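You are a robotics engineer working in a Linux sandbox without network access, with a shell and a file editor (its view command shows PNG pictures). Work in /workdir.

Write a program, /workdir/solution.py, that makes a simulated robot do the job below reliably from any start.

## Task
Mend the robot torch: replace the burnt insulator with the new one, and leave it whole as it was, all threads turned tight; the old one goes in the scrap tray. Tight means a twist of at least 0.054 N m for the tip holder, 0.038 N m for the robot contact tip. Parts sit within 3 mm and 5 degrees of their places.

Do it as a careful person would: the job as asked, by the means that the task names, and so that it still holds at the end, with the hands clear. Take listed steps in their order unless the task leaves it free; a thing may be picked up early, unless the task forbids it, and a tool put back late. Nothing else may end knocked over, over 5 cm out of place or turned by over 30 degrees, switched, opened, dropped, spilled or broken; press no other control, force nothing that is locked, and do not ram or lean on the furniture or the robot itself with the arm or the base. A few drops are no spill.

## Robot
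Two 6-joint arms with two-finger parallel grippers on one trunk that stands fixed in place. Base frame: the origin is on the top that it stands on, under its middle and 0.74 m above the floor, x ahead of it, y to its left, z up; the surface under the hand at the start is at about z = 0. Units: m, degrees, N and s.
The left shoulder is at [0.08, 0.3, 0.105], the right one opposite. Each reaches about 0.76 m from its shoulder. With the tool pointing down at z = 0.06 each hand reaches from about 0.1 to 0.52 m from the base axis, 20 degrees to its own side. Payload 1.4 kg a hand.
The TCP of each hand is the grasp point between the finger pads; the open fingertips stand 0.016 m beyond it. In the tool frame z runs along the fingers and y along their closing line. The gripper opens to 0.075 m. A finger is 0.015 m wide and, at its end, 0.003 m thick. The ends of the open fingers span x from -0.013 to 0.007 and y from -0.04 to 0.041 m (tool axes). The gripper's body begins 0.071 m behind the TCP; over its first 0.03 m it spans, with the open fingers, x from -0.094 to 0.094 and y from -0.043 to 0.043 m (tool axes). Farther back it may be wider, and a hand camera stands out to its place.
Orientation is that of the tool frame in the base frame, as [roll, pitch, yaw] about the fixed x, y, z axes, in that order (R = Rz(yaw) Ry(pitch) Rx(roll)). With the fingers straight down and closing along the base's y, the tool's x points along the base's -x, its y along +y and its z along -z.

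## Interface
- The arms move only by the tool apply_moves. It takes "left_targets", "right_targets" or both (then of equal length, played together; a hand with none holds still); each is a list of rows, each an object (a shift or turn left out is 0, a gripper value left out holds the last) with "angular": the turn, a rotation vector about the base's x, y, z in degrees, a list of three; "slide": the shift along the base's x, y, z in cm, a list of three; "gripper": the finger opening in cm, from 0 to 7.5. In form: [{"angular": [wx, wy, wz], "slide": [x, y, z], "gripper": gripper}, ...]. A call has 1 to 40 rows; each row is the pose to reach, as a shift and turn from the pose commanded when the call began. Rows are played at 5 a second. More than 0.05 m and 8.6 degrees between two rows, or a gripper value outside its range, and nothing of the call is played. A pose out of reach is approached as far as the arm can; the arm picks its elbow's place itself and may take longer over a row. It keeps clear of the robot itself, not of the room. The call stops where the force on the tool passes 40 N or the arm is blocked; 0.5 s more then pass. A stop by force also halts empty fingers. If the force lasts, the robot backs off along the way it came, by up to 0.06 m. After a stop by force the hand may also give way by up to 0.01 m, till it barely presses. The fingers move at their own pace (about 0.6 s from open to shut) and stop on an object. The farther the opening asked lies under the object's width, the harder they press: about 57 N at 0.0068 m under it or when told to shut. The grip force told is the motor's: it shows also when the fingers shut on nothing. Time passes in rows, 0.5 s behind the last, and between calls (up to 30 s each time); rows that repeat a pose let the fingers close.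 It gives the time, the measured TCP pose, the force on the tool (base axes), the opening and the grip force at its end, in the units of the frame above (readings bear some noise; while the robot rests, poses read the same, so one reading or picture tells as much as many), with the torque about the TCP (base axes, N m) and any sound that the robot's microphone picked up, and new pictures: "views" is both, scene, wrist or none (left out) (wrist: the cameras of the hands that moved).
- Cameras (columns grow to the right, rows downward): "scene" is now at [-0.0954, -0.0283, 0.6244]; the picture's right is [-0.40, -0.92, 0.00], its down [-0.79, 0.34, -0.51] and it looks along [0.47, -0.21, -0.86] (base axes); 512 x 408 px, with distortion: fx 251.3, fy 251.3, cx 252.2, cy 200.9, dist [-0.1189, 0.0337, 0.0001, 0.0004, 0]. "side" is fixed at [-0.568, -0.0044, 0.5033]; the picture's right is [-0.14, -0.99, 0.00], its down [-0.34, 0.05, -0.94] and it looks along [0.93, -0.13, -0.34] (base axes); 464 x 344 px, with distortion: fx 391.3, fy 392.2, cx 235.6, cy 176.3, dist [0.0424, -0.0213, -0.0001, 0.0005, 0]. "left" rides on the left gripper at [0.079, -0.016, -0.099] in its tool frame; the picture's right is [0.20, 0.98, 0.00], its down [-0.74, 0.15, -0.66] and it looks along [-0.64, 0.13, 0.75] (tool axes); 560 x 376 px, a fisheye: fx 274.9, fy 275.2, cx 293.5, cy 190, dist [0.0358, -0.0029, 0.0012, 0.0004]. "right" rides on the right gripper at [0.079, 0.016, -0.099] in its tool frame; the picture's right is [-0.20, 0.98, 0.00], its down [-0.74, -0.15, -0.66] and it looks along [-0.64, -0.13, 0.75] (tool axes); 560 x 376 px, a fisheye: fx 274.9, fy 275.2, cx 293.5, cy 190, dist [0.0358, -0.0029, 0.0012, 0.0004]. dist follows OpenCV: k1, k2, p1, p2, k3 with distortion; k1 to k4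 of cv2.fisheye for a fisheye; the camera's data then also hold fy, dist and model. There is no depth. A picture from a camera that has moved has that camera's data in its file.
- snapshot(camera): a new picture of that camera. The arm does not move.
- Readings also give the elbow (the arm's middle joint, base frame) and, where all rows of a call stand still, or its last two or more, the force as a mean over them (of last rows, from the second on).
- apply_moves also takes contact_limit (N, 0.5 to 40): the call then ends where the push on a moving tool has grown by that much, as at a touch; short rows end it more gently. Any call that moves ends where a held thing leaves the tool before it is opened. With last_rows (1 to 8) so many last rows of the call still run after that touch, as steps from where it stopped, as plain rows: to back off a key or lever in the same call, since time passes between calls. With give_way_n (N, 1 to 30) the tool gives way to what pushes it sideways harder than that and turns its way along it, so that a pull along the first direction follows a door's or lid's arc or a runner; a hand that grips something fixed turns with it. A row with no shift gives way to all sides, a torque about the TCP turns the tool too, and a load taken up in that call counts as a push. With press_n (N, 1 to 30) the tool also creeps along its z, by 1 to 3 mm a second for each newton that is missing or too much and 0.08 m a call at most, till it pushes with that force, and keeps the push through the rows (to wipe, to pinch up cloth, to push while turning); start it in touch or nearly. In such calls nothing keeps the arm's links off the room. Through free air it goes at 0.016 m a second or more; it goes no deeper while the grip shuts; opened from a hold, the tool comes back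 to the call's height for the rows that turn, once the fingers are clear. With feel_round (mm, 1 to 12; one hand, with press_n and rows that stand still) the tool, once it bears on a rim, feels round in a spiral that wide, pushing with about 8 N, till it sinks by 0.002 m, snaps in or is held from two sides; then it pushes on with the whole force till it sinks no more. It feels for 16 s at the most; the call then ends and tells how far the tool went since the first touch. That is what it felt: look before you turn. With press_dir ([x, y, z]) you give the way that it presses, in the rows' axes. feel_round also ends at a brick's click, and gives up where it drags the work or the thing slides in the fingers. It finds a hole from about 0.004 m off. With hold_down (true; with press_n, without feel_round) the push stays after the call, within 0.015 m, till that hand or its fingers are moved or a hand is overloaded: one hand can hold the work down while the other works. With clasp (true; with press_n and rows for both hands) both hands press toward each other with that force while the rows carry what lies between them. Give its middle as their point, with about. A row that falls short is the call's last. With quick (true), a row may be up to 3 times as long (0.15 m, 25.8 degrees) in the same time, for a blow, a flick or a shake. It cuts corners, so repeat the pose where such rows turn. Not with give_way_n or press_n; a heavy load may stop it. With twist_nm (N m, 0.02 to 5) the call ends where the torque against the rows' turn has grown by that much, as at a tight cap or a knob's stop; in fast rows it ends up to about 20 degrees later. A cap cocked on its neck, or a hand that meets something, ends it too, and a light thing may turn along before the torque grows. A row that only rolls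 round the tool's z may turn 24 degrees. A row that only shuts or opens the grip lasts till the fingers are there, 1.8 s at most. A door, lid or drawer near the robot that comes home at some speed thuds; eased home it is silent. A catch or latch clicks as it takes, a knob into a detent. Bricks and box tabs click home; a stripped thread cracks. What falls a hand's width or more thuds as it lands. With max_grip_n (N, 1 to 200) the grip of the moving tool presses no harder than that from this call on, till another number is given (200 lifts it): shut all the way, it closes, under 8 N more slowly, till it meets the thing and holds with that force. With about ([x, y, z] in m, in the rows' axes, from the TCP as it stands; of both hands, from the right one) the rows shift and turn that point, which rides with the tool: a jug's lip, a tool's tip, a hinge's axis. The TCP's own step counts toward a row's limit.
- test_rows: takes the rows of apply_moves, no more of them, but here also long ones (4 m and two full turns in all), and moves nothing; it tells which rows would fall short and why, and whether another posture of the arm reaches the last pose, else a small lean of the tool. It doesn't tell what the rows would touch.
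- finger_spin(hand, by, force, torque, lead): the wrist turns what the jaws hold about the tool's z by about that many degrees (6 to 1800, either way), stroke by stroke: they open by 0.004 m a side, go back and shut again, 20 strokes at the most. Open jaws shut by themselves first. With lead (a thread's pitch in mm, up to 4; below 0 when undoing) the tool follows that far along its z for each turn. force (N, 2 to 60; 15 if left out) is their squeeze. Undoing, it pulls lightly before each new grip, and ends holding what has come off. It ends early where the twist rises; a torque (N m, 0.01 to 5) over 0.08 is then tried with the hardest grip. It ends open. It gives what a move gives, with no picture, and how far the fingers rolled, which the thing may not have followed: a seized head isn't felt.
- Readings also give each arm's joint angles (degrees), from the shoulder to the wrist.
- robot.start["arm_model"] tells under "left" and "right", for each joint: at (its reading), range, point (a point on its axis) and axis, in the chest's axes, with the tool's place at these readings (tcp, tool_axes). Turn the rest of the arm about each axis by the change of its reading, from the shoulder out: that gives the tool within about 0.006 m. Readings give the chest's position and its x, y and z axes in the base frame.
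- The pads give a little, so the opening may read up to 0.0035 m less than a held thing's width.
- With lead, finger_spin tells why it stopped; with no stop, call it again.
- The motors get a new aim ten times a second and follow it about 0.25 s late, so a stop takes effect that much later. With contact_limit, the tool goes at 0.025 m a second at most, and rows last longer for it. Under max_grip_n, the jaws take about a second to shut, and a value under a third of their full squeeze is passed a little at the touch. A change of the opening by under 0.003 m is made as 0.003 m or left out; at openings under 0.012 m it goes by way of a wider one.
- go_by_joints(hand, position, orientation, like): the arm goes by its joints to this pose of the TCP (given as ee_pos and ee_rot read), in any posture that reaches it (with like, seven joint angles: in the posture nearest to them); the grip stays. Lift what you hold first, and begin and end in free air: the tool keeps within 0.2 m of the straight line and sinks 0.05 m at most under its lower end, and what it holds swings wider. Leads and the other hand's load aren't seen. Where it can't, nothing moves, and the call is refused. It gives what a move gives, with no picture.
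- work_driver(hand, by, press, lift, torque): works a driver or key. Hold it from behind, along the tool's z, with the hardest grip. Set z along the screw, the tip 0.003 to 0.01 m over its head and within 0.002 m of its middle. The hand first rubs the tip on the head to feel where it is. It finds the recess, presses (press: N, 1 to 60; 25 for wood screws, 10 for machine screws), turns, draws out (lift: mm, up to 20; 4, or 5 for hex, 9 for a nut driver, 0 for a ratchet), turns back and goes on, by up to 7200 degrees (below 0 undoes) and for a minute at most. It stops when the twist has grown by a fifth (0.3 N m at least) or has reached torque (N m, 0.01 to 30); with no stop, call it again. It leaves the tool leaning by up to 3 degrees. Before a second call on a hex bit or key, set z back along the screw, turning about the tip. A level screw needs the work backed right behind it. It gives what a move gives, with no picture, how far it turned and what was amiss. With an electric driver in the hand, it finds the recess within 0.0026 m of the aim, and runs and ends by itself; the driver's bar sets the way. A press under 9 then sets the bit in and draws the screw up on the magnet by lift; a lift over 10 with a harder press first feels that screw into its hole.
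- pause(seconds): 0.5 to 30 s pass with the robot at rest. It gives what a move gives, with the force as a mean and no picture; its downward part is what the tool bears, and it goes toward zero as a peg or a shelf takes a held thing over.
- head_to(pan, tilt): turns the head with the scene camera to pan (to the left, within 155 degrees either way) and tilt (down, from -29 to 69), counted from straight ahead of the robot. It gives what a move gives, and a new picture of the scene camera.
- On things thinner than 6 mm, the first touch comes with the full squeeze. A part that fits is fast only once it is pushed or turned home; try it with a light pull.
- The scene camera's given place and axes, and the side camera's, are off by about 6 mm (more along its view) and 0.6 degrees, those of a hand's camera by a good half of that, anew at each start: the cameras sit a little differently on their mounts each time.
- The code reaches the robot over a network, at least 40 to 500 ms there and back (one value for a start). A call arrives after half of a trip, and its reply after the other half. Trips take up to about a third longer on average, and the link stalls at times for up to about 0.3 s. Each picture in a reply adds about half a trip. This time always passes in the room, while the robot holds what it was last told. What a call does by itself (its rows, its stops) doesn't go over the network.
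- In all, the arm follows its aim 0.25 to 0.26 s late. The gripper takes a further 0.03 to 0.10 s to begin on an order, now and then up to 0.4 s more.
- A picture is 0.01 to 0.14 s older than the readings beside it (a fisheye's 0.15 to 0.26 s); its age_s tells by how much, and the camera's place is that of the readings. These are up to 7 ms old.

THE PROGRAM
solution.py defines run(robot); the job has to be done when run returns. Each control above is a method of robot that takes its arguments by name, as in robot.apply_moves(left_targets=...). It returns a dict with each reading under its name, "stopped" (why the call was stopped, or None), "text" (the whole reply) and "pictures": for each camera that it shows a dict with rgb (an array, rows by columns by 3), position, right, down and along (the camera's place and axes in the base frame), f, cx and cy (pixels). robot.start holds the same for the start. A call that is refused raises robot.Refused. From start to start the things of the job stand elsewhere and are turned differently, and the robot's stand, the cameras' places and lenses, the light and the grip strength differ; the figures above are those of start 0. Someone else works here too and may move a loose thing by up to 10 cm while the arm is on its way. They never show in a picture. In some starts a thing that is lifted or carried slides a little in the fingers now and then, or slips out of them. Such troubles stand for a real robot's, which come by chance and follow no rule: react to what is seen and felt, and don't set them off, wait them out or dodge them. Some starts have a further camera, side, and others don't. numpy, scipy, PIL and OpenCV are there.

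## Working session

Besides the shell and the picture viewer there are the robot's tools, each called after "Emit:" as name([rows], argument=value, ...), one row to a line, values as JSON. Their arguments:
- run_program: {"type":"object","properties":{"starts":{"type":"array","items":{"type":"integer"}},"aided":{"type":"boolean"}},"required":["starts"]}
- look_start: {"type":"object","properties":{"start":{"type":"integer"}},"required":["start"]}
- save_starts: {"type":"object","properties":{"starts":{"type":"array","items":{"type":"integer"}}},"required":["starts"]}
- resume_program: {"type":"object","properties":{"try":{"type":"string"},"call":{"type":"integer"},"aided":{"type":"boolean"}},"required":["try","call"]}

Start 0 reads:
t: 0.0
left_ee_pos: [0.3045, 0.2961, 0.1285]
left_ee_rot: [-179.6, -0.3, -179.9]
left_contact_force: [-0.7, 1.1, 0.4]
left_torque: [-0.01, -0.03, 0.02]
left_grip_width: 0.0751
left_finger_force: 0.0
left_joint angles: [0.5, 3.8, 0.0, 100.0, 76.5, 89.6, 0.6]
left_elbow: [0.0981, 0.3, 0.3679]
right_ee_pos: [0.3968, -0.2959, 0.1245]
right_ee_rot: [179.5, -0.9, -179.3]
right_contact_force: [0.1, 0.1, -0.6]
right_torque: [0.01, 0.01, 0.0]
right_grip_width: 0.0751
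right_finger_force: 0.0
right_joint angles: [0.5, 25.4, 0.0, 73.6, 81.8, 89.6, -0.2]
right_elbow: [0.193, -0.2989, 0.343]
chest position: [0.0, 0.0, 0.1051]
chest axes: [[1.0, 0.0, 0.0], [0.0, 1.0, 0.0], [0.0, 0.0, 1.0]]
head pan, tilt: [-23.7, 59.2]
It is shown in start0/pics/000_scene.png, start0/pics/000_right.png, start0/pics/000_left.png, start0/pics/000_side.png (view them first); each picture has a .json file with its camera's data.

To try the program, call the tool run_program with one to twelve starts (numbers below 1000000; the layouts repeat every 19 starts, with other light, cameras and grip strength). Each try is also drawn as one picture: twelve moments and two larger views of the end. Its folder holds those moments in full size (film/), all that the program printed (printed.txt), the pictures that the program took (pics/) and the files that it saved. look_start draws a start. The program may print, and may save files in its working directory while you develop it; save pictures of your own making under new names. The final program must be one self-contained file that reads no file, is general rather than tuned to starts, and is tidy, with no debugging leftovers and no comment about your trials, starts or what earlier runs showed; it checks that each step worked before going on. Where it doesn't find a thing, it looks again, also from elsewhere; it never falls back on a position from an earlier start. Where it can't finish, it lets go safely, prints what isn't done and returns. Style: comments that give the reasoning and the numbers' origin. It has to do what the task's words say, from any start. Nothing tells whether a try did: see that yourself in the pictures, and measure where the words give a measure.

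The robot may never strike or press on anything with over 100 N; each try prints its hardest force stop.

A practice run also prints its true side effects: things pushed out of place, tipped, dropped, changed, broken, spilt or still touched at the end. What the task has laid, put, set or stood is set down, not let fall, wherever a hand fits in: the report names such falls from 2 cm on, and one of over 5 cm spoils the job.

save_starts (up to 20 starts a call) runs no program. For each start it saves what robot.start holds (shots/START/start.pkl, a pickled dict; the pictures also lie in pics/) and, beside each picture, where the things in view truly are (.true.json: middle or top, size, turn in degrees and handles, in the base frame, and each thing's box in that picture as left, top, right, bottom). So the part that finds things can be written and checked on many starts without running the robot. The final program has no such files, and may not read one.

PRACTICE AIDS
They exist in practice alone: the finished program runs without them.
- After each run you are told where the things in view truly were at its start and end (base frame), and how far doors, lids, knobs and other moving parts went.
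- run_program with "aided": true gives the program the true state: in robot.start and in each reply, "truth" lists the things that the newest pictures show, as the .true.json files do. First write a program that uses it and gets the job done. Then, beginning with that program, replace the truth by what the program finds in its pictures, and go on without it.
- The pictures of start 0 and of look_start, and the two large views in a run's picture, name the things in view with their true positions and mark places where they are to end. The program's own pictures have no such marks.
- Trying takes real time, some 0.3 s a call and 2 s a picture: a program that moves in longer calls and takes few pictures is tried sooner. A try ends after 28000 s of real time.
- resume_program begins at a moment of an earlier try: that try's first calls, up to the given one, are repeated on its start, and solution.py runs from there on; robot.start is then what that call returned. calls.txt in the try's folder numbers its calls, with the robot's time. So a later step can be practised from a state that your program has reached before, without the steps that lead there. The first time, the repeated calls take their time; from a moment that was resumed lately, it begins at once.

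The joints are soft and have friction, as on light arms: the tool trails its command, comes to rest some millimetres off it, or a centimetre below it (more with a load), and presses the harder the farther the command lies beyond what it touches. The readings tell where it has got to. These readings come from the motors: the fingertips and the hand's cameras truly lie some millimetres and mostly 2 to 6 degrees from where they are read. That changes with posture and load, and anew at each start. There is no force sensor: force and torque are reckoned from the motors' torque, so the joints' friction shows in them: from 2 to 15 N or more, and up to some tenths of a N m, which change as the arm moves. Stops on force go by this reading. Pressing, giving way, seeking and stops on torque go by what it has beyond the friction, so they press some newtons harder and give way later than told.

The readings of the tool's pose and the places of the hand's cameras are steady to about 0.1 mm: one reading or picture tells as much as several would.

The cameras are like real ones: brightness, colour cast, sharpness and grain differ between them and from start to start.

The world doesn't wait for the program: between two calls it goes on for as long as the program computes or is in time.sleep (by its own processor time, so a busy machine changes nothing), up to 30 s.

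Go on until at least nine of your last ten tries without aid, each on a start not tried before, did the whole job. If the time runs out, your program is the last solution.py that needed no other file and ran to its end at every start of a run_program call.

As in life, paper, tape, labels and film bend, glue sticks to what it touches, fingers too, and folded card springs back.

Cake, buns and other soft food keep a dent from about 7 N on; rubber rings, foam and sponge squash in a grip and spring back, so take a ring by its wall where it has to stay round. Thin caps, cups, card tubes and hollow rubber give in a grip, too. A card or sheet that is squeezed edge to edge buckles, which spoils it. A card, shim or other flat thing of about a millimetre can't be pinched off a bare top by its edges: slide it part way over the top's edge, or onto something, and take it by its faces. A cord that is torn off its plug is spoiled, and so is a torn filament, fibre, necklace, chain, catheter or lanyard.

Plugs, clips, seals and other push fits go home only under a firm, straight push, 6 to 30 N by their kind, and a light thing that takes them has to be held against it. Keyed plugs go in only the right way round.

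```bash
cd /workdir; ls -laR . | head -50; cat start0/pics/*.json; nproc; free -g; python3 -c "import cv2, scipy, numpy; print(cv2.__version__, scipy.__version__, numpy.__version__)"
```

```text
.:
total 16
drwxr-xr-x  4 agent agent 4096 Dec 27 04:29 .
drwxr-xr-x 22 root  root  4096 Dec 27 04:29 ..
drwxr-xr-x  2 agent agent 4096 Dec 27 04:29 pics
drwxr-xr-x  3 agent agent 4096 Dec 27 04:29 start0

./pics:
total 8
drwxr-xr-x 2 agent agent 4096 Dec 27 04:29 .
drwxr-xr-x 4 agent agent 4096 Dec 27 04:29 ..

./start0:
total 12
drwxr-xr-x 3 agent agent 4096 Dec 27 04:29 .
drwxr-xr-x 4 agent agent 4096 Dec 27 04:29 ..
drwxr-xr-x 2 agent agent 4096 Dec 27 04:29 pics

./start0/pics:
total 1044
drwxr-xr-x 2 agent agent   4096 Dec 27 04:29 .
drwxr-xr-x 3 agent agent   4096 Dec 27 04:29 ..
-rw-r--r-- 1 agent agent    274 Jan  1  1970 000_left.json
-rw-r--r-- 1 agent agent 235177 Jan  1  1970 000_left.png
-rw-r--r-- 1 agent agent    272 Jan  1  1970 000_right.json
-rw-r--r-- 1 agent agent 281289 Jan  1  1970 000_right.png
-rw-r--r-- 1 agent agent    277 Jan  1  1970 000_scene.json
-rw-r--r-- 1 agent agent 283958 Jan  1  1970 000_scene.png
-rw-r--r-- 1 agent agent    277 Jan  1  1970 000_side.json
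-rw-r--r-- 1 agent agent 236208 Jan  1  1970 000_side.png
{"position": [0.2257, 0.2802, 0.228], "right": [-0.2049, 0.9788, -0.0067], "down": [0.7417, 0.1598, 0.6514], "along": [0.6387, 0.1285, -0.7586], "f": 274.9, "cx": 293.5, "cy": 190.0, "fy": 275.2, "dist": [0.0358, -0.0029, 0.0012, 0.0004], "model": "fisheye", "age_s": 0.197}{"position": [0.3199, -0.2816, 0.2256], "right": [0.1914, 0.9815, 0.0042], "down": [0.75, -0.1491, 0.6443], "along": [0.633, -0.1201, -0.7648], "f": 274.9, "cx": 293.5, "cy": 190.0, "fy": 275.2, "dist": [0.0358, -0.0029, 0.0012, 0.0004], "model": "fisheye", "age_s": 0.25}{"position": [-0.0954, -0.0283, 0.6244], "right": [-0.4013, -0.916, 0.0], "down": [-0.7872, 0.3448, -0.5113], "along": [0.4683, -0.2052, -0.8594], "f": 251.3, "cx": 252.2, "cy": 200.9, "fy": 251.3, "dist": [-0.1189, 0.0337, 0.0001, 0.0004, 0], "model": "radial", "age_s": 0.09}{"position": [-0.568, -0.0044, 0.5033], "right": [-0.1361, -0.9907, 0.0], "down": [-0.3381, 0.0464, -0.94], "along": [0.9312, -0.1279, -0.3413], "f": 391.3, "cx": 235.6, "cy": 176.3, "fy": 392.2, "dist": [0.0424, -0.0213, -0.0001, 0.0005, 0], "model": "radial", "age_s": 0.094}2
               total        used        free      shared  buff/cache   available
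Mem:               3           0           3           0           0           3
Swap:              0           0           0
4.12.0 1.16.1 2.3.5
```

View /workdir/start0/pics/000_scene.png

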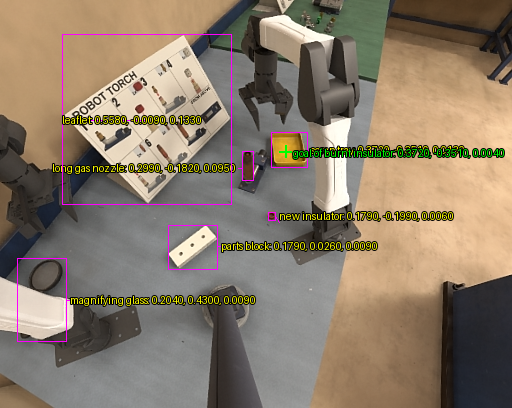

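View /workdir/start0/pics/000_right.png

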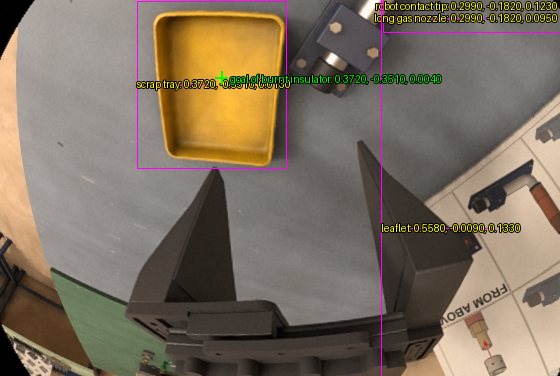

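View /workdir/start0/pics/000_left.png

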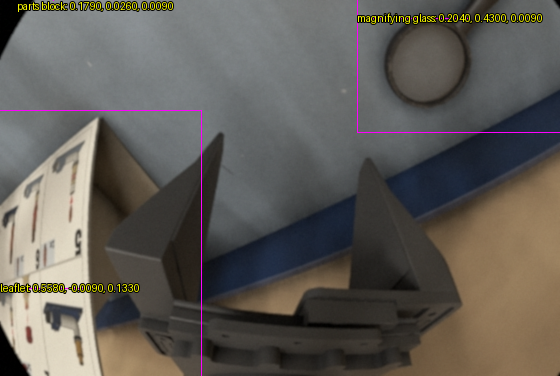

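View /workdir/start0/pics/000_side.png

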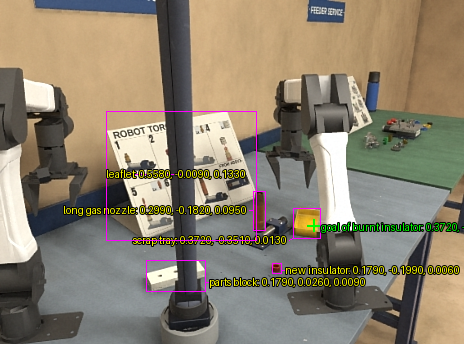

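Emit:
save_starts(starts=[0,1,2,3,4,5,6,7,8,9,10,11,12,13,14,15,16,17,18])

```text
shots/0: start.pkl, pics/000_scene.true.json, pics/000_right.true.json, pics/000_left.true.json, pics/000_side.true.json
shots/1: start.pkl, pics/000_scene.true.json, pics/000_right.true.json, pics/000_left.true.json, pics/000_side.true.json
shots/2: start.pkl, pics/000_scene.true.json, pics/000_right.true.json, pics/000_left.true.json, pics/000_side.true.json
shots/3: start.pkl, pics/000_scene.true.json, pics/000_right.true.json, pics/000_left.true.json, pics/000_side.true.json
shots/4: start.pkl, pics/000_scene.true.json, pics/000_right.true.json, pics/000_left.true.json, pics/000_side.true.json
shots/5: start.pkl, pics/000_scene.true.json, pics/000_right.true.json, pics/000_left.true.json, pics/000_side.true.json
shots/6: start.pkl, pics/000_scene.true.json, pics/000_right.true.json, pics/000_left.true.json, pics/000_side.true.json
shots/7: start.pkl, pics/000_scene.true.json, pics/000_right.true.json, pics/000_left.true.json, pics/000_side.true.json
shots/8: start.pkl, pics/000_scene.true.json, pics/000_right.true.json, pics/000_left.true.json, pics/000_side.true.json
shots/9: start.pkl, pics/000_scene.true.json, pics/000_right.true.json, pics/000_left.true.json, pics/000_side.true.json
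shots/10: start.pkl, pics/000_scene.true.json, pics/000_right.true.json, pics/000_left.true.json, pics/000_side.true.json
shots/11: start.pkl, pics/000_scene.true.json, pics/000_right.true.json, pics/000_left.true.json, pics/000_side.true.json
shots/12: start.pkl, pics/000_scene.true.json, pics/000_right.true.json, pics/000_left.true.json, pics/000_side.true.json
shots/13: start.pkl, pics/000_scene.true.json, pics/000_right.true.json, pics/000_left.true.json, pics/000_side.true.json
shots/14: start.pkl, pics/000_scene.true.json, pics/000_right.true.json, pics/000_left.true.json, pics/000_side.true.json
shots/15: start.pkl, pics/000_scene.true.json, pics/000_right.true.json, pics/000_left.true.json, pics/000_side.true.json
shots/16: start.pkl, pics/000_scene.true.json, pics/000_right.true.json, pics/000_left.true.json, pics/000_side.true.json
shots/17: start.pkl, pics/000_scene.true.json, pics/000_right.true.json, pics/000_left.true.json, pics/000_side.true.json
shots/18: start.pkl, pics/000_scene.true.json, pics/000_right.true.json, pics/000_left.true.json, pics/000_side.true.json
```

```bash
cd /workdir; ls shots shots/0 shots/0/pics; cat shots/0/pics/*scene.true.json
```

```text
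shots:
0
1
10
11
12
13
14
15
16
17
18
2
3
4
5
6
7
8
9

shots/0:
pics
start.pkl

shots/0/pics:
000_left.json
000_left.png
000_left.true.json
000_right.json
000_right.png
000_right.true.json
000_scene.json
000_scene.png
000_scene.true.json
000_side.json
000_side.png
000_side.true.json
{"time_s": 0.0, "things": [{"name": "new insulator", "centre": [0.179, -0.199, 0.006], "size": [0.02, 0.02, 0.012], "yaw": -111.0, "tilt": 0, "foot_top_z": [0.0, 0.012], "box": [268, 212, 275, 220]}, {"name": "robot contact tip", "centre": [0.299, -0.182, 0.123], "size": [0.012, 0.012, 0.035], "yaw": -45.0, "tilt": 0, "foot_top_z": [0.105, 0.14]}, {"name": "long gas nozzle", "centre": [0.299, -0.182, 0.095], "size": [0.027, 0.027, 0.094], "yaw": -45.0, "tilt": 0, "foot_top_z": [0.048, 0.142], "box": [242, 151, 253, 180]}, {"name": "scrap", "top": [0.372, -0.351, 0.004], "size": [0.124, 0.094], "yaw": -22.0}, {"name": "scrap tray", "centre": [0.372, -0.351, 0.013], "size": [0.13, 0.1, 0.025], "yaw": -22.0, "tilt": 0, "foot_top_z": [0.0, 0.025], "box": [271, 132, 307, 167]}, {"name": "magnifying glass", "centre": [0.204, 0.43, 0.009], "size": [0.19, 0.083, 0.018], "yaw": -20.0, "tilt": 0, "foot_top_z": [0.0, 0.018], "handles": [[0.159, 0.446, 0.009]], "box": [17, 258, 66, 341]}, {"name": "parts block", "centre": [0.179, 0.026, 0.009], "size": [0.12, 0.044, 0.018], "yaw": -72.0, "tilt": 0, "foot_top_z": [0.0, 0.018], "box": [168, 225, 217, 269]}, {"name": "leaflet", "centre": [0.558, -0.009, 0.133], "size": [0.42, 0.193, 0.265], "yaw": -56.0, "tilt": 0, "foot_top_z": [0.0, 0.265], "box": [62, 34, 231, 204]}]}
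```

```bash
cd /workdir; cat > inv.py <<'E'
import json,glob,pickle,numpy as np
for s in range(19):
    th={}
    for f in glob.glob(f'shots/{s}/pics/*.true.json'):
        for t in json.load(open(f))['things']: th[t['name']]=t
    st=pickle.load(open(f'shots/{s}/start.pkl','rb'))
    print('---',s, list(st['pictures']), st['left_ee_pos'], st['right_ee_pos'], st.get('head pan, tilt'))
    for n,t in sorted(th.items()):
        print('   ',n,t.get('centre',t.get('top')),t['size'],t['yaw'],t.get('foot_top_z'))
st=pickle.load(open(f'shots/0/start.pkl','rb'))
for k,v in st.items():
    if k!='pictures': print(k,v)
print({k:v for k,v in st['pictures']['left'].items() if k!='rgb'})
E
python3 inv.py
```

```text
--- 0 ['scene', 'right', 'left', 'side'] [0.3045, 0.2961, 0.1285] [0.3968, -0.2959, 0.1245] [-23.7, 59.2]
    leaflet [0.558, -0.009, 0.133] [0.42, 0.193, 0.265] -56.0 [0.0, 0.265]
    long gas nozzle [0.299, -0.182, 0.095] [0.027, 0.027, 0.094] -45.0 [0.048, 0.142]
    magnifying glass [0.204, 0.43, 0.009] [0.19, 0.083, 0.018] -20.0 [0.0, 0.018]
    new insulator [0.179, -0.199, 0.006] [0.02, 0.02, 0.012] -111.0 [0.0, 0.012]
    parts block [0.179, 0.026, 0.009] [0.12, 0.044, 0.018] -72.0 [0.0, 0.018]
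    robot contact tip [0.299, -0.182, 0.123] [0.012, 0.012, 0.035] -45.0 [0.105, 0.14]
    scrap [0.372, -0.351, 0.004] [0.124, 0.094] -22.0 None
    scrap tray [0.372, -0.351, 0.013] [0.13, 0.1, 0.025] -22.0 [0.0, 0.025]
--- 1 ['scene', 'right', 'left', 'side'] [0.161, 0.542, 0.1318] [0.3878, -0.2206, 0.1244] [33.6, 49.2]
    leaflet [0.654, 0.124, 0.133] [0.42, 0.193, 0.265] -155.0 [0.0, 0.265]
    long gas nozzle [0.384, 0.267, 0.095] [0.027, 0.027, 0.094] -135.0 [0.048, 0.142]
    new insulator [0.298, 0.248, 0.006] [0.02, 0.02, 0.012] 111.0 [0.0, 0.012]
    scrap [0.215, 0.157, 0.004] [0.124, 0.094] -137.0 None
    scrap tray [0.215, 0.157, 0.013] [0.13, 0.1, 0.025] -137.0 [0.0, 0.025]
--- 2 ['scene', 'right', 'left', 'side'] [0.3868, 0.2211, 0.1373] [0.3975, -0.295, 0.1246] [-13.8, 49.8]
    leaflet [0.554, -0.094, 0.133] [0.42, 0.193, 0.265] -55.0 [0.0, 0.265]
    long gas nozzle [0.299, -0.182, 0.095] [0.027, 0.027, 0.094] -45.0 [0.048, 0.142]
    magnifying glass [0.204, 0.43, 0.009] [0.19, 0.083, 0.018] -20.0 [0.0, 0.018]
    new insulator [0.194, -0.192, 0.006] [0.02, 0.02, 0.012] 143.0 [0.0, 0.012]
    parts block [0.192, -0.055, 0.009] [0.12, 0.044, 0.018] -22.0 [0.0, 0.018]
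    robot contact tip [0.299, -0.182, 0.123] [0.012, 0.012, 0.035] -45.0 [0.105, 0.14]
    scrap [0.46, -0.398, 0.004] [0.124, 0.094] -47.0 None
    scrap tray [0.46, -0.398, 0.013] [0.13, 0.1, 0.025] -47.0 [0.0, 0.025]
--- 3 ['scene', 'right', 'left', 'side'] [0.1623, 0.5414, 0.1316] [0.3878, -0.2209, 0.1244] [3.0, 59.1]
    leaflet [0.637, 0.081, 0.133] [0.42, 0.193, 0.265] -140.0 [0.0, 0.265]
    long gas nozzle [0.384, 0.267, 0.095] [0.027, 0.027, 0.094] -135.0 [0.048, 0.142]
    new insulator [0.404, 0.118, 0.006] [0.02, 0.02, 0.012] 137.0 [0.0, 0.012]
    parts block [0.503, 0.417, 0.009] [0.12, 0.044, 0.018] -152.0 [0.0, 0.018]
    robot contact tip [0.384, 0.267, 0.123] [0.012, 0.012, 0.035] -135.0 [0.105, 0.14]
    scrap [0.286, -0.013, 0.004] [0.124, 0.094] -157.0 None
    scrap tray [0.286, -0.013, 0.013] [0.13, 0.1, 0.025] -157.0 [0.0, 0.025]
--- 4 ['scene', 'right', 'left', 'side'] [0.388, 0.221, 0.1541] [0.3974, -0.2958, 0.124] [-25.2, 63.8]
    leaflet [0.617, -0.059, 0.133] [0.42, 0.193, 0.265] -49.0 [0.0, 0.265]
    long gas nozzle [0.299, -0.182, 0.095] [0.027, 0.027, 0.094] -45.0 [0.048, 0.142]
    magnifying glass [0.204, 0.43, 0.009] [0.19, 0.083, 0.018] -20.0 [0.0, 0.018]
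    new insulator [0.164, -0.002, 0.006] [0.02, 0.02, 0.012] -40.0 [0.0, 0.012]
    parts block [0.257, 0.037, 0.009] [0.12, 0.044, 0.018] -40.0 [0.0, 0.018]
    robot contact tip [0.299, -0.182, 0.123] [0.012, 0.012, 0.035] -45.0 [0.105, 0.14]
    scrap [0.383, -0.119, 0.004] [0.124, 0.094] -124.0 None
    scrap tray [0.383, -0.119, 0.013] [0.13, 0.1, 0.025] -124.0 [0.0, 0.025]
--- 5 ['scene', 'right', 'left', 'side'] [0.3968, 0.2953, 0.1206] [0.3866, -0.2209, 0.1241] [15.4, 51.8]
    leaflet [0.569, 0.032, 0.133] [0.42, 0.193, 0.265] -146.0 [0.0, 0.265]
    long gas nozzle [0.313, 0.196, 0.095] [0.027, 0.027, 0.094] -135.0 [0.048, 0.142]
    new insulator [0.293, 0.084, 0.006] [0.02, 0.02, 0.012] -115.0 [0.0, 0.012]
    parts block [0.515, 0.363, 0.009] [0.12, 0.044, 0.018] -168.0 [0.0, 0.018]
    robot contact tip [0.313, 0.196, 0.123] [0.012, 0.012, 0.035] -135.0 [0.105, 0.14]
    scrap [0.206, 0.021, 0.004] [0.124, 0.094] -126.0 None
    scrap tray [0.206, 0.021, 0.013] [0.13, 0.1, 0.025] -126.0 [0.0, 0.025]
--- 6 ['scene', 'right', 'left', 'side'] [0.1616, 0.5412, 0.1303] [0.383, -0.2215, 0.1263] [36.3, 54.1]
    leaflet [0.676, 0.115, 0.133] [0.42, 0.193, 0.265] -123.0 [0.0, 0.265]
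    long gas nozzle [0.384, 0.267, 0.095] [0.027, 0.027, 0.094] -135.0 [0.048, 0.142]
    new insulator [0.409, 0.187, 0.006] [0.02, 0.02, 0.012] -14.0 [0.0, 0.012]
    parts block [0.524, 0.314, 0.009] [0.12, 0.044, 0.018] -153.0 [0.0, 0.018]
    robot contact tip [0.384, 0.267, 0.123] [0.012, 0.012, 0.035] -135.0 [0.105, 0.14]
    scrap [0.206, 0.085, 0.004] [0.124, 0.094] -147.0 None
    scrap tray [0.206, 0.085, 0.013] [0.13, 0.1, 0.025] -147.0 [0.0, 0.025]
--- 7 ['scene', 'right', 'left', 'side'] [0.3044, 0.2957, 0.1221] [0.3974, -0.2957, 0.1242] [-12.9, 64.4]
    leaflet [0.475, 0.037, 0.133] [0.42, 0.193, 0.265] -45.0 [0.0, 0.265]
    long gas nozzle [0.299, -0.182, 0.095] [0.027, 0.027, 0.094] -45.0 [0.048, 0.142]
    magnifying glass [0.204, 0.43, 0.009] [0.19, 0.083, 0.018] -20.0 [0.0, 0.018]
    new insulator [0.111, -0.095, 0.006] [0.02, 0.02, 0.012] 81.0 [0.0, 0.012]
    parts block [0.293, -0.062, 0.009] [0.12, 0.044, 0.018] -15.0 [0.0, 0.018]
    robot contact tip [0.299, -0.182, 0.123] [0.012, 0.012, 0.035] -45.0 [0.105, 0.14]
    scrap [0.417, -0.367, 0.004] [0.124, 0.094] -76.0 None
    scrap tray [0.417, -0.367, 0.013] [0.13, 0.1, 0.025] -76.0 [0.0, 0.025]
--- 8 ['scene', 'right', 'left', 'side'] [0.3977, 0.2953, 0.1238] [0.3037, -0.2957, 0.1278] [47.1, 67.6]
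    leaflet [0.528, -0.051, 0.133] [0.42, 0.193, 0.265] -137.0 [0.0, 0.265]
    long gas nozzle [0.313, 0.196, 0.095] [0.027, 0.027, 0.094] -135.0 [0.048, 0.142]
    new insulator [0.28, 0.241, 0.006] [0.02, 0.02, 0.012] -105.0 [0.0, 0.012]
    parts block [0.484, 0.141, 0.009] [0.12, 0.044, 0.018] -134.0 [0.0, 0.018]
    robot contact tip [0.313, 0.196, 0.123] [0.012, 0.012, 0.035] -135.0 [0.105, 0.14]
    scrap [0.147, 0.137, 0.004] [0.124, 0.094] -112.0 None
    scrap tray [0.147, 0.137, 0.013] [0.13, 0.1, 0.025] -112.0 [0.0, 0.025]
--- 9 ['scene', 'right', 'left', 'side'] [0.305, 0.2993, 0.1275] [0.3969, -0.2959, 0.1242] [-21.0, 56.1]
    leaflet [0.495, 0.045, 0.133] [0.42, 0.193, 0.265] -50.0 [0.0, 0.265]
    long gas nozzle [0.299, -0.182, 0.095] [0.027, 0.027, 0.094] -45.0 [0.048, 0.142]
    magnifying glass [0.204, 0.43, 0.009] [0.19, 0.083, 0.018] -20.0 [0.0, 0.018]
    new insulator [0.237, -0.32, 0.006] [0.02, 0.02, 0.012] 92.0 [0.0, 0.012]
    parts block [0.258, -0.068, 0.009] [0.12, 0.044, 0.018] -53.0 [0.0, 0.018]
    robot contact tip [0.299, -0.182, 0.123] [0.012, 0.012, 0.035] -45.0 [0.105, 0.14]
    scrap [0.445, -0.44, 0.004] [0.124, 0.094] -18.0 None
    scrap tray [0.445, -0.44, 0.013] [0.13, 0.1, 0.025] -18.0 [0.0, 0.025]
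--- 10 ['scene', 'right', 'left', 'side'] [0.3065, 0.2959, 0.1215] [0.3961, -0.2957, 0.1242] [-10.5, 53.6]
    leaflet [0.621, -0.15, 0.133] [0.42, 0.193, 0.265] -33.0 [0.0, 0.265]
    long gas nozzle [0.334, -0.217, 0.095] [0.027, 0.027, 0.094] -45.0 [0.048, 0.142]
    magnifying glass [0.239, 0.395, 0.009] [0.19, 0.083, 0.018] -20.0 [0.0, 0.018]
    new insulator [0.267, -0.253, 0.006] [0.02, 0.02, 0.012] -152.0 [0.0, 0.012]
    parts block [0.143, -0.082, 0.009] [0.12, 0.044, 0.018] -32.0 [0.0, 0.018]
    robot contact tip [0.334, -0.217, 0.123] [0.012, 0.012, 0.035] -45.0 [0.105, 0.14]
    scrap [0.54, -0.396, 0.004] [0.124, 0.094] -30.0 None
    scrap tray [0.54, -0.396, 0.013] [0.13, 0.1, 0.025] -30.0 [0.0, 0.025]
--- 11 ['scene', 'right', 'left', 'side'] [0.3048, 0.2958, 0.1271] [0.397, -0.2956, 0.1243] [-29.7, 45.9]
    leaflet [0.533, 0.031, 0.133] [0.42, 0.193, 0.265] -38.0 [0.0, 0.265]
    long gas nozzle [0.299, -0.182, 0.095] [0.027, 0.027, 0.094] -45.0 [0.048, 0.142]
    magnifying glass [0.204, 0.43, 0.009] [0.19, 0.083, 0.018] -20.0 [0.0, 0.018]
    new insulator [0.226, -0.145, 0.006] [0.02, 0.02, 0.012] -50.0 [0.0, 0.012]
    parts block [0.197, -0.04, 0.009] [0.12, 0.044, 0.018] -61.0 [0.0, 0.018]
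    robot contact tip [0.299, -0.182, 0.123] [0.012, 0.012, 0.035] -45.0 [0.105, 0.14]
    scrap [0.424, -0.428, 0.004] [0.124, 0.094] -16.0 None
    scrap tray [0.424, -0.428, 0.013] [0.13, 0.1, 0.025] -16.0 [0.0, 0.025]
--- 12 ['scene', 'right', 'left', 'side'] [0.1623, 0.5418, 0.1217] [0.3876, -0.2209, 0.1243] [21.5, 55.4]
    leaflet [0.677, 0.117, 0.133] [0.42, 0.193, 0.265] -125.0 [0.0, 0.265]
    long gas nozzle [0.384, 0.267, 0.095] [0.027, 0.027, 0.094] -135.0 [0.048, 0.142]
    new insulator [0.334, 0.405, 0.006] [0.02, 0.02, 0.012] -100.0 [0.0, 0.012]
    parts block [0.552, 0.334, 0.009] [0.12, 0.044, 0.018] -152.0 [0.0, 0.018]
    robot contact tip [0.384, 0.267, 0.123] [0.012, 0.012, 0.035] -135.0 [0.105, 0.14]
    scrap [0.128, 0.102, 0.004] [0.124, 0.094] -168.0 None
    scrap tray [0.128, 0.102, 0.013] [0.13, 0.1, 0.025] -168.0 [0.0, 0.025]
--- 13 ['scene', 'right', 'left', 'side'] [0.3045, 0.2958, 0.1238] [0.3968, -0.2952, 0.1242] [-8.7, 61.5]
    leaflet [0.477, 0.03, 0.133] [0.42, 0.193, 0.265] -64.0 [0.0, 0.265]
    long gas nozzle [0.228, -0.111, 0.095] [0.027, 0.027, 0.094] -45.0 [0.048, 0.142]
    magnifying glass [0.133, 0.501, 0.009] [0.19, 0.083, 0.018] -20.0 [0.0, 0.018]
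    new insulator [0.057, -0.077, 0.006] [0.02, 0.02, 0.012] 28.0 [0.0, 0.012]
    parts block [0.165, 0.014, 0.009] [0.12, 0.044, 0.018] -24.0 [0.0, 0.018]
    robot contact tip [0.228, -0.111, 0.123] [0.012, 0.012, 0.035] -45.0 [0.105, 0.14]
    scrap [0.352, -0.304, 0.004] [0.124, 0.094] -77.0 None
    scrap tray [0.352, -0.304, 0.013] [0.13, 0.1, 0.025] -77.0 [0.0, 0.025]
--- 14 ['scene', 'right', 'left', 'side'] [0.1609, 0.5413, 0.1301] [0.3049, -0.296, 0.1274] [46.9, 46.9]
    leaflet [0.595, -0.025, 0.133] [0.42, 0.193, 0.265] -130.0 [0.0, 0.265]
    long gas nozzle [0.384, 0.267, 0.095] [0.027, 0.027, 0.094] -135.0 [0.048, 0.142]
    new insulator [0.238, 0.192, 0.006] [0.02, 0.02, 0.012] -78.0 [0.0, 0.012]
    scrap [0.218, 0.327, 0.004] [0.124, 0.094] -28.0 None
    scrap tray [0.218, 0.327, 0.013] [0.13, 0.1, 0.025] -28.0 [0.0, 0.025]
--- 15 ['scene', 'right', 'left', 'side'] [0.3045, 0.2961, 0.136] [0.3972, -0.2954, 0.1242] [-29.2, 46.9]
    leaflet [0.514, 0.048, 0.133] [0.42, 0.193, 0.265] -36.0 [0.0, 0.265]
    long gas nozzle [0.299, -0.182, 0.095] [0.027, 0.027, 0.094] -45.0 [0.048, 0.142]
    magnifying glass [0.204, 0.43, 0.009] [0.19, 0.083, 0.018] -20.0 [0.0, 0.018]
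    new insulator [0.186, -0.187, 0.006] [0.02, 0.02, 0.012] -27.0 [0.0, 0.012]
    parts block [0.177, -0.032, 0.009] [0.12, 0.044, 0.018] -81.0 [0.0, 0.018]
    robot contact tip [0.299, -0.182, 0.123] [0.012, 0.012, 0.035] -45.0 [0.105, 0.14]
    scrap [0.371, -0.414, 0.004] [0.124, 0.094] -50.0 None
    scrap tray [0.371, -0.414, 0.013] [0.13, 0.1, 0.025] -50.0 [0.0, 0.025]
--- 16 ['scene', 'right', 'left', 'side'] [0.1625, 0.5419, 0.1214] [0.3876, -0.221, 0.1245] [39.9, 59.2]
    leaflet [0.669, 0.098, 0.133] [0.42, 0.193, 0.265] -133.0 [0.0, 0.265]
    long gas nozzle [0.384, 0.267, 0.095] [0.027, 0.027, 0.094] -135.0 [0.048, 0.142]
    new insulator [0.452, 0.442, 0.006] [0.02, 0.02, 0.012] 53.0 [0.0, 0.012]
    parts block [0.578, 0.379, 0.009] [0.12, 0.044, 0.018] -109.0 [0.0, 0.018]
    scrap [0.135, 0.113, 0.004] [0.124, 0.094] -167.0 None
    scrap tray [0.135, 0.113, 0.013] [0.13, 0.1, 0.025] -167.0 [0.0, 0.025]
--- 17 ['scene', 'right', 'left', 'side'] [0.306, 0.2954, 0.1233] [0.3945, -0.2957, 0.1251] [-24.8, 54.4]
    leaflet [0.574, -0.08, 0.133] [0.42, 0.193, 0.265] -50.0 [0.0, 0.265]
    long gas nozzle [0.334, -0.217, 0.095] [0.027, 0.027, 0.094] -45.0 [0.048, 0.142]
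    magnifying glass [0.239, 0.395, 0.009] [0.19, 0.083, 0.018] -20.0 [0.0, 0.018]
    new insulator [0.321, -0.26, 0.006] [0.02, 0.02, 0.012] 57.0 [0.0, 0.012]
    parts block [0.293, -0.079, 0.009] [0.12, 0.044, 0.018] -15.0 [0.0, 0.018]
    robot contact tip [0.334, -0.217, 0.123] [0.012, 0.012, 0.035] -45.0 [0.105, 0.14]
    scrap [0.536, -0.404, 0.004] [0.124, 0.094] -67.0 None
    scrap tray [0.536, -0.404, 0.013] [0.13, 0.1, 0.025] -67.0 [0.0, 0.025]
--- 18 ['scene', 'right', 'left', 'side'] [0.3064, 0.2959, 0.1218] [0.3979, -0.2958, 0.1241] [-37.0, 49.0]
    leaflet [0.708, -0.041, 0.133] [0.42, 0.193, 0.265] -44.0 [0.0, 0.265]
    long gas nozzle [0.334, -0.217, 0.095] [0.027, 0.027, 0.094] -45.0 [0.048, 0.142]
    magnifying glass [0.239, 0.395, 0.009] [0.19, 0.083, 0.018] -20.0 [0.0, 0.018]
    new insulator [0.432, -0.158, 0.006] [0.02, 0.02, 0.012] 14.0 [0.0, 0.012]
    parts block [0.161, -0.128, 0.009] [0.12, 0.044, 0.018] -56.0 [0.0, 0.018]
    robot contact tip [0.334, -0.217, 0.123] [0.012, 0.012, 0.035] -45.0 [0.105, 0.14]
    scrap [0.504, -0.285, 0.004] [0.124, 0.094] -75.0 None
    scrap tray [0.504, -0.285, 0.013] [0.13, 0.1, 0.025] -75.0 [0.0, 0.025]
stopped None
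text t: 0.0
left_ee_pos: [0.3045, 0.2961, 0.1285]
left_ee_rot: [-179.6, -0.3, -179.9]
left_contact_force: [-0.7, 1.1, 0.4]
left_torque: [-0.01, -0.03, 0.02]
left_grip_width: 0.0751
left_finger_force: 0.0
left_joint angles: [0.5, 3.8, 0.0, 100.0, 76.5, 89.6, 0.6]
left_elbow: [0.0981, 0.3, 0.3679]
right_ee_pos: [0.3968, -0.2959, 0.1245]
right_ee_rot: [179.5, -0.9, -179.3]
right_contact_force: [0.1, 0.1, -0.6]
right_torque: [0.01, 0.01, 0.0]
right_grip_width: 0.0751
right_finger_force: 0.0
right_joint angles: [0.5, 25.4, 0.0, 73.6, 81.8, 89.6, -0.2]
right_elbow: [0.193, -0.2989, 0.343]
chest position: [0.0, 0.0, 0.1051]
chest axes: [[1.0, 0.0, 0.0], [0.0, 1.0, 0.0], [0.0, 0.0, 1.0]]
head pan, tilt: [-23.7, 59.2]
t 0.0
left_ee_pos [0.3045, 0.2961, 0.1285]
left_ee_rot [-179.6, -0.3, -179.9]
left_contact_force [-0.7, 1.1, 0.4]
left_torque [-0.01, -0.03, 0.02]
left_grip_width 0.0751
left_finger_force 0.0
left_joint angles [0.5, 3.8, 0.0, 100.0, 76.5, 89.6, 0.6]
left_elbow [0.0981, 0.3, 0.3679]
right_ee_pos [0.3968, -0.2959, 0.1245]
right_ee_rot [179.5, -0.9, -179.3]
right_contact_force [0.1, 0.1, -0.6]
right_torque [0.01, 0.01, 0.0]
right_grip_width 0.0751
right_finger_force 0.0
right_joint angles [0.5, 25.4, 0.0, 73.6, 81.8, 89.6, -0.2]
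right_elbow [0.193, -0.2989, 0.343]
chest position [0.0, 0.0, 0.1051]
chest axes [[1.0, 0.0, 0.0], [0.0, 1.0, 0.0], [0.0, 0.0, 1.0]]
head pan, tilt [-23.7, 59.2]
arm_model {'left': {'at': [0.5, 3.81, 0.0, 99.98, 76.54, 89.56, 0.61], 'range': [[-148.0, 173.0], [-88.0, 118.0], [0.0, 0.0], [2.0, 175.0], [-88.0, 88.0], [2.0, 178.0], [-118.0, 118.0]], 'point': [[0.06, 0.3, -0.0409], [0.08, 0.2998, 0.0], [0.08, 0.2998, 0.0], [0.0975, 0.2996, 0.2635], [0.3498, 0.2974, 0.2633], [0.3889, 0.2971, 0.1891], [0.3492, 0.2972, 0.154]], 'axis': [[0.0, 0.0, -1.0], [0.0088, 1.0, 0.0], [0.0, 0.0, 0.0], [0.0088, 1.0, 0.0], [0.0088, 1.0, 0.0], [0.9999, -0.0088, -0.0057], [0.0058, 0.0076, 1.0]], 'slides': [False, False, False, False, False, False, False], 'tcp': [0.3044, 0.2961, 0.0233], 'tool_axes': [[-1.0, -0.0019, 0.0058], [-0.002, 1.0, -0.0076], [-0.0058, -0.0076, -1.0]]}, 'right': {'at': [0.46, 25.44, 0.0, 73.63, 81.84, 89.55, -0.21], 'range': [[-148.0, 173.0], [-88.0, 118.0], [0.0, 0.0], [2.0, 175.0], [-88.0, 88.0], [2.0, 178.0], [-118.0, 118.0]], 'point': [[0.06, -0.3, -0.0409], [0.08, -0.2998, 0.0], [0.08, -0.2998, 0.0], [0.1934, -0.2989, 0.2384], [0.4448, -0.2969, 0.259], [0.4831, -0.2966, 0.1844], [0.4431, -0.2966, 0.1498]], 'axis': [[0.0, 0.0, 1.0], [-0.008, 1.0, 0.0], [0.0, 0.0, 0.0], [-0.008, 1.0, 0.0], [-0.008, 1.0, 0.0], [-0.9998, -0.008, 0.0159], [-0.016, 0.0077, -0.9998]], 'slides': [False, False, False, False, False, False, False], 'tcp': [0.397, -0.2961, 0.0195], 'tool_axes': [[-0.9998, -0.0116, 0.0159], [-0.0115, 0.9999, 0.0079], [-0.016, 0.0077, -0.9998]]}}
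{'position': array([0.2257, 0.2802, 0.228 ]), 'right': array([-0.2049,  0.9788, -0.0067]), 'down': array([0.7417, 0.1598, 0.6514]), 'along': array([ 0.6387,  0.1285, -0.7586]), 'f': 274.9, 'cx': 293.5, 'cy': 190.0, 'fy': 275.2, 'dist': array([ 0.0358, -0.0029,  0.0012,  0.0004]), 'model': 'fisheye', 'age_s': 0.197}
```

```bash
cd /workdir; cat > mont.py <<'E'
import cv2,numpy as np,sys
def mont(ims,cols,scale=1):
    h=max(i.shape[0] for i in ims); w=max(i.shape[1] for i in ims)
    rows=(len(ims)+cols-1)//cols
    out=np.zeros((rows*h,cols*w,3),np.uint8)
    for k,i in enumerate(ims):
        out[k//cols*h:k//cols*h+i.shape[0],k%cols*w:k%cols*w+i.shape[1]]=i
    if scale!=1: out=cv2.resize(out,None,fx=scale,fy=scale,interpolation=cv2.INTER_CUBIC if scale>1 else cv2.INTER_AREA)
    return out
if __name__=='__main__':
    for a,(lo,hi) in enumerate([(0,9),(9,19)]):
        ims=[]
        for s in range(lo,hi):
            i=cv2.imread(f'shots/{s}/pics/000_scene.png'); cv2.putText(i,str(s),(5,25),0,0.8,(0,255,255),2); ims.append(i)
        cv2.imwrite(f'pics/scenes{a}.png',mont(ims,3 if a==0 else 4))
E
python3 mont.py
```

```text
(no output)
```

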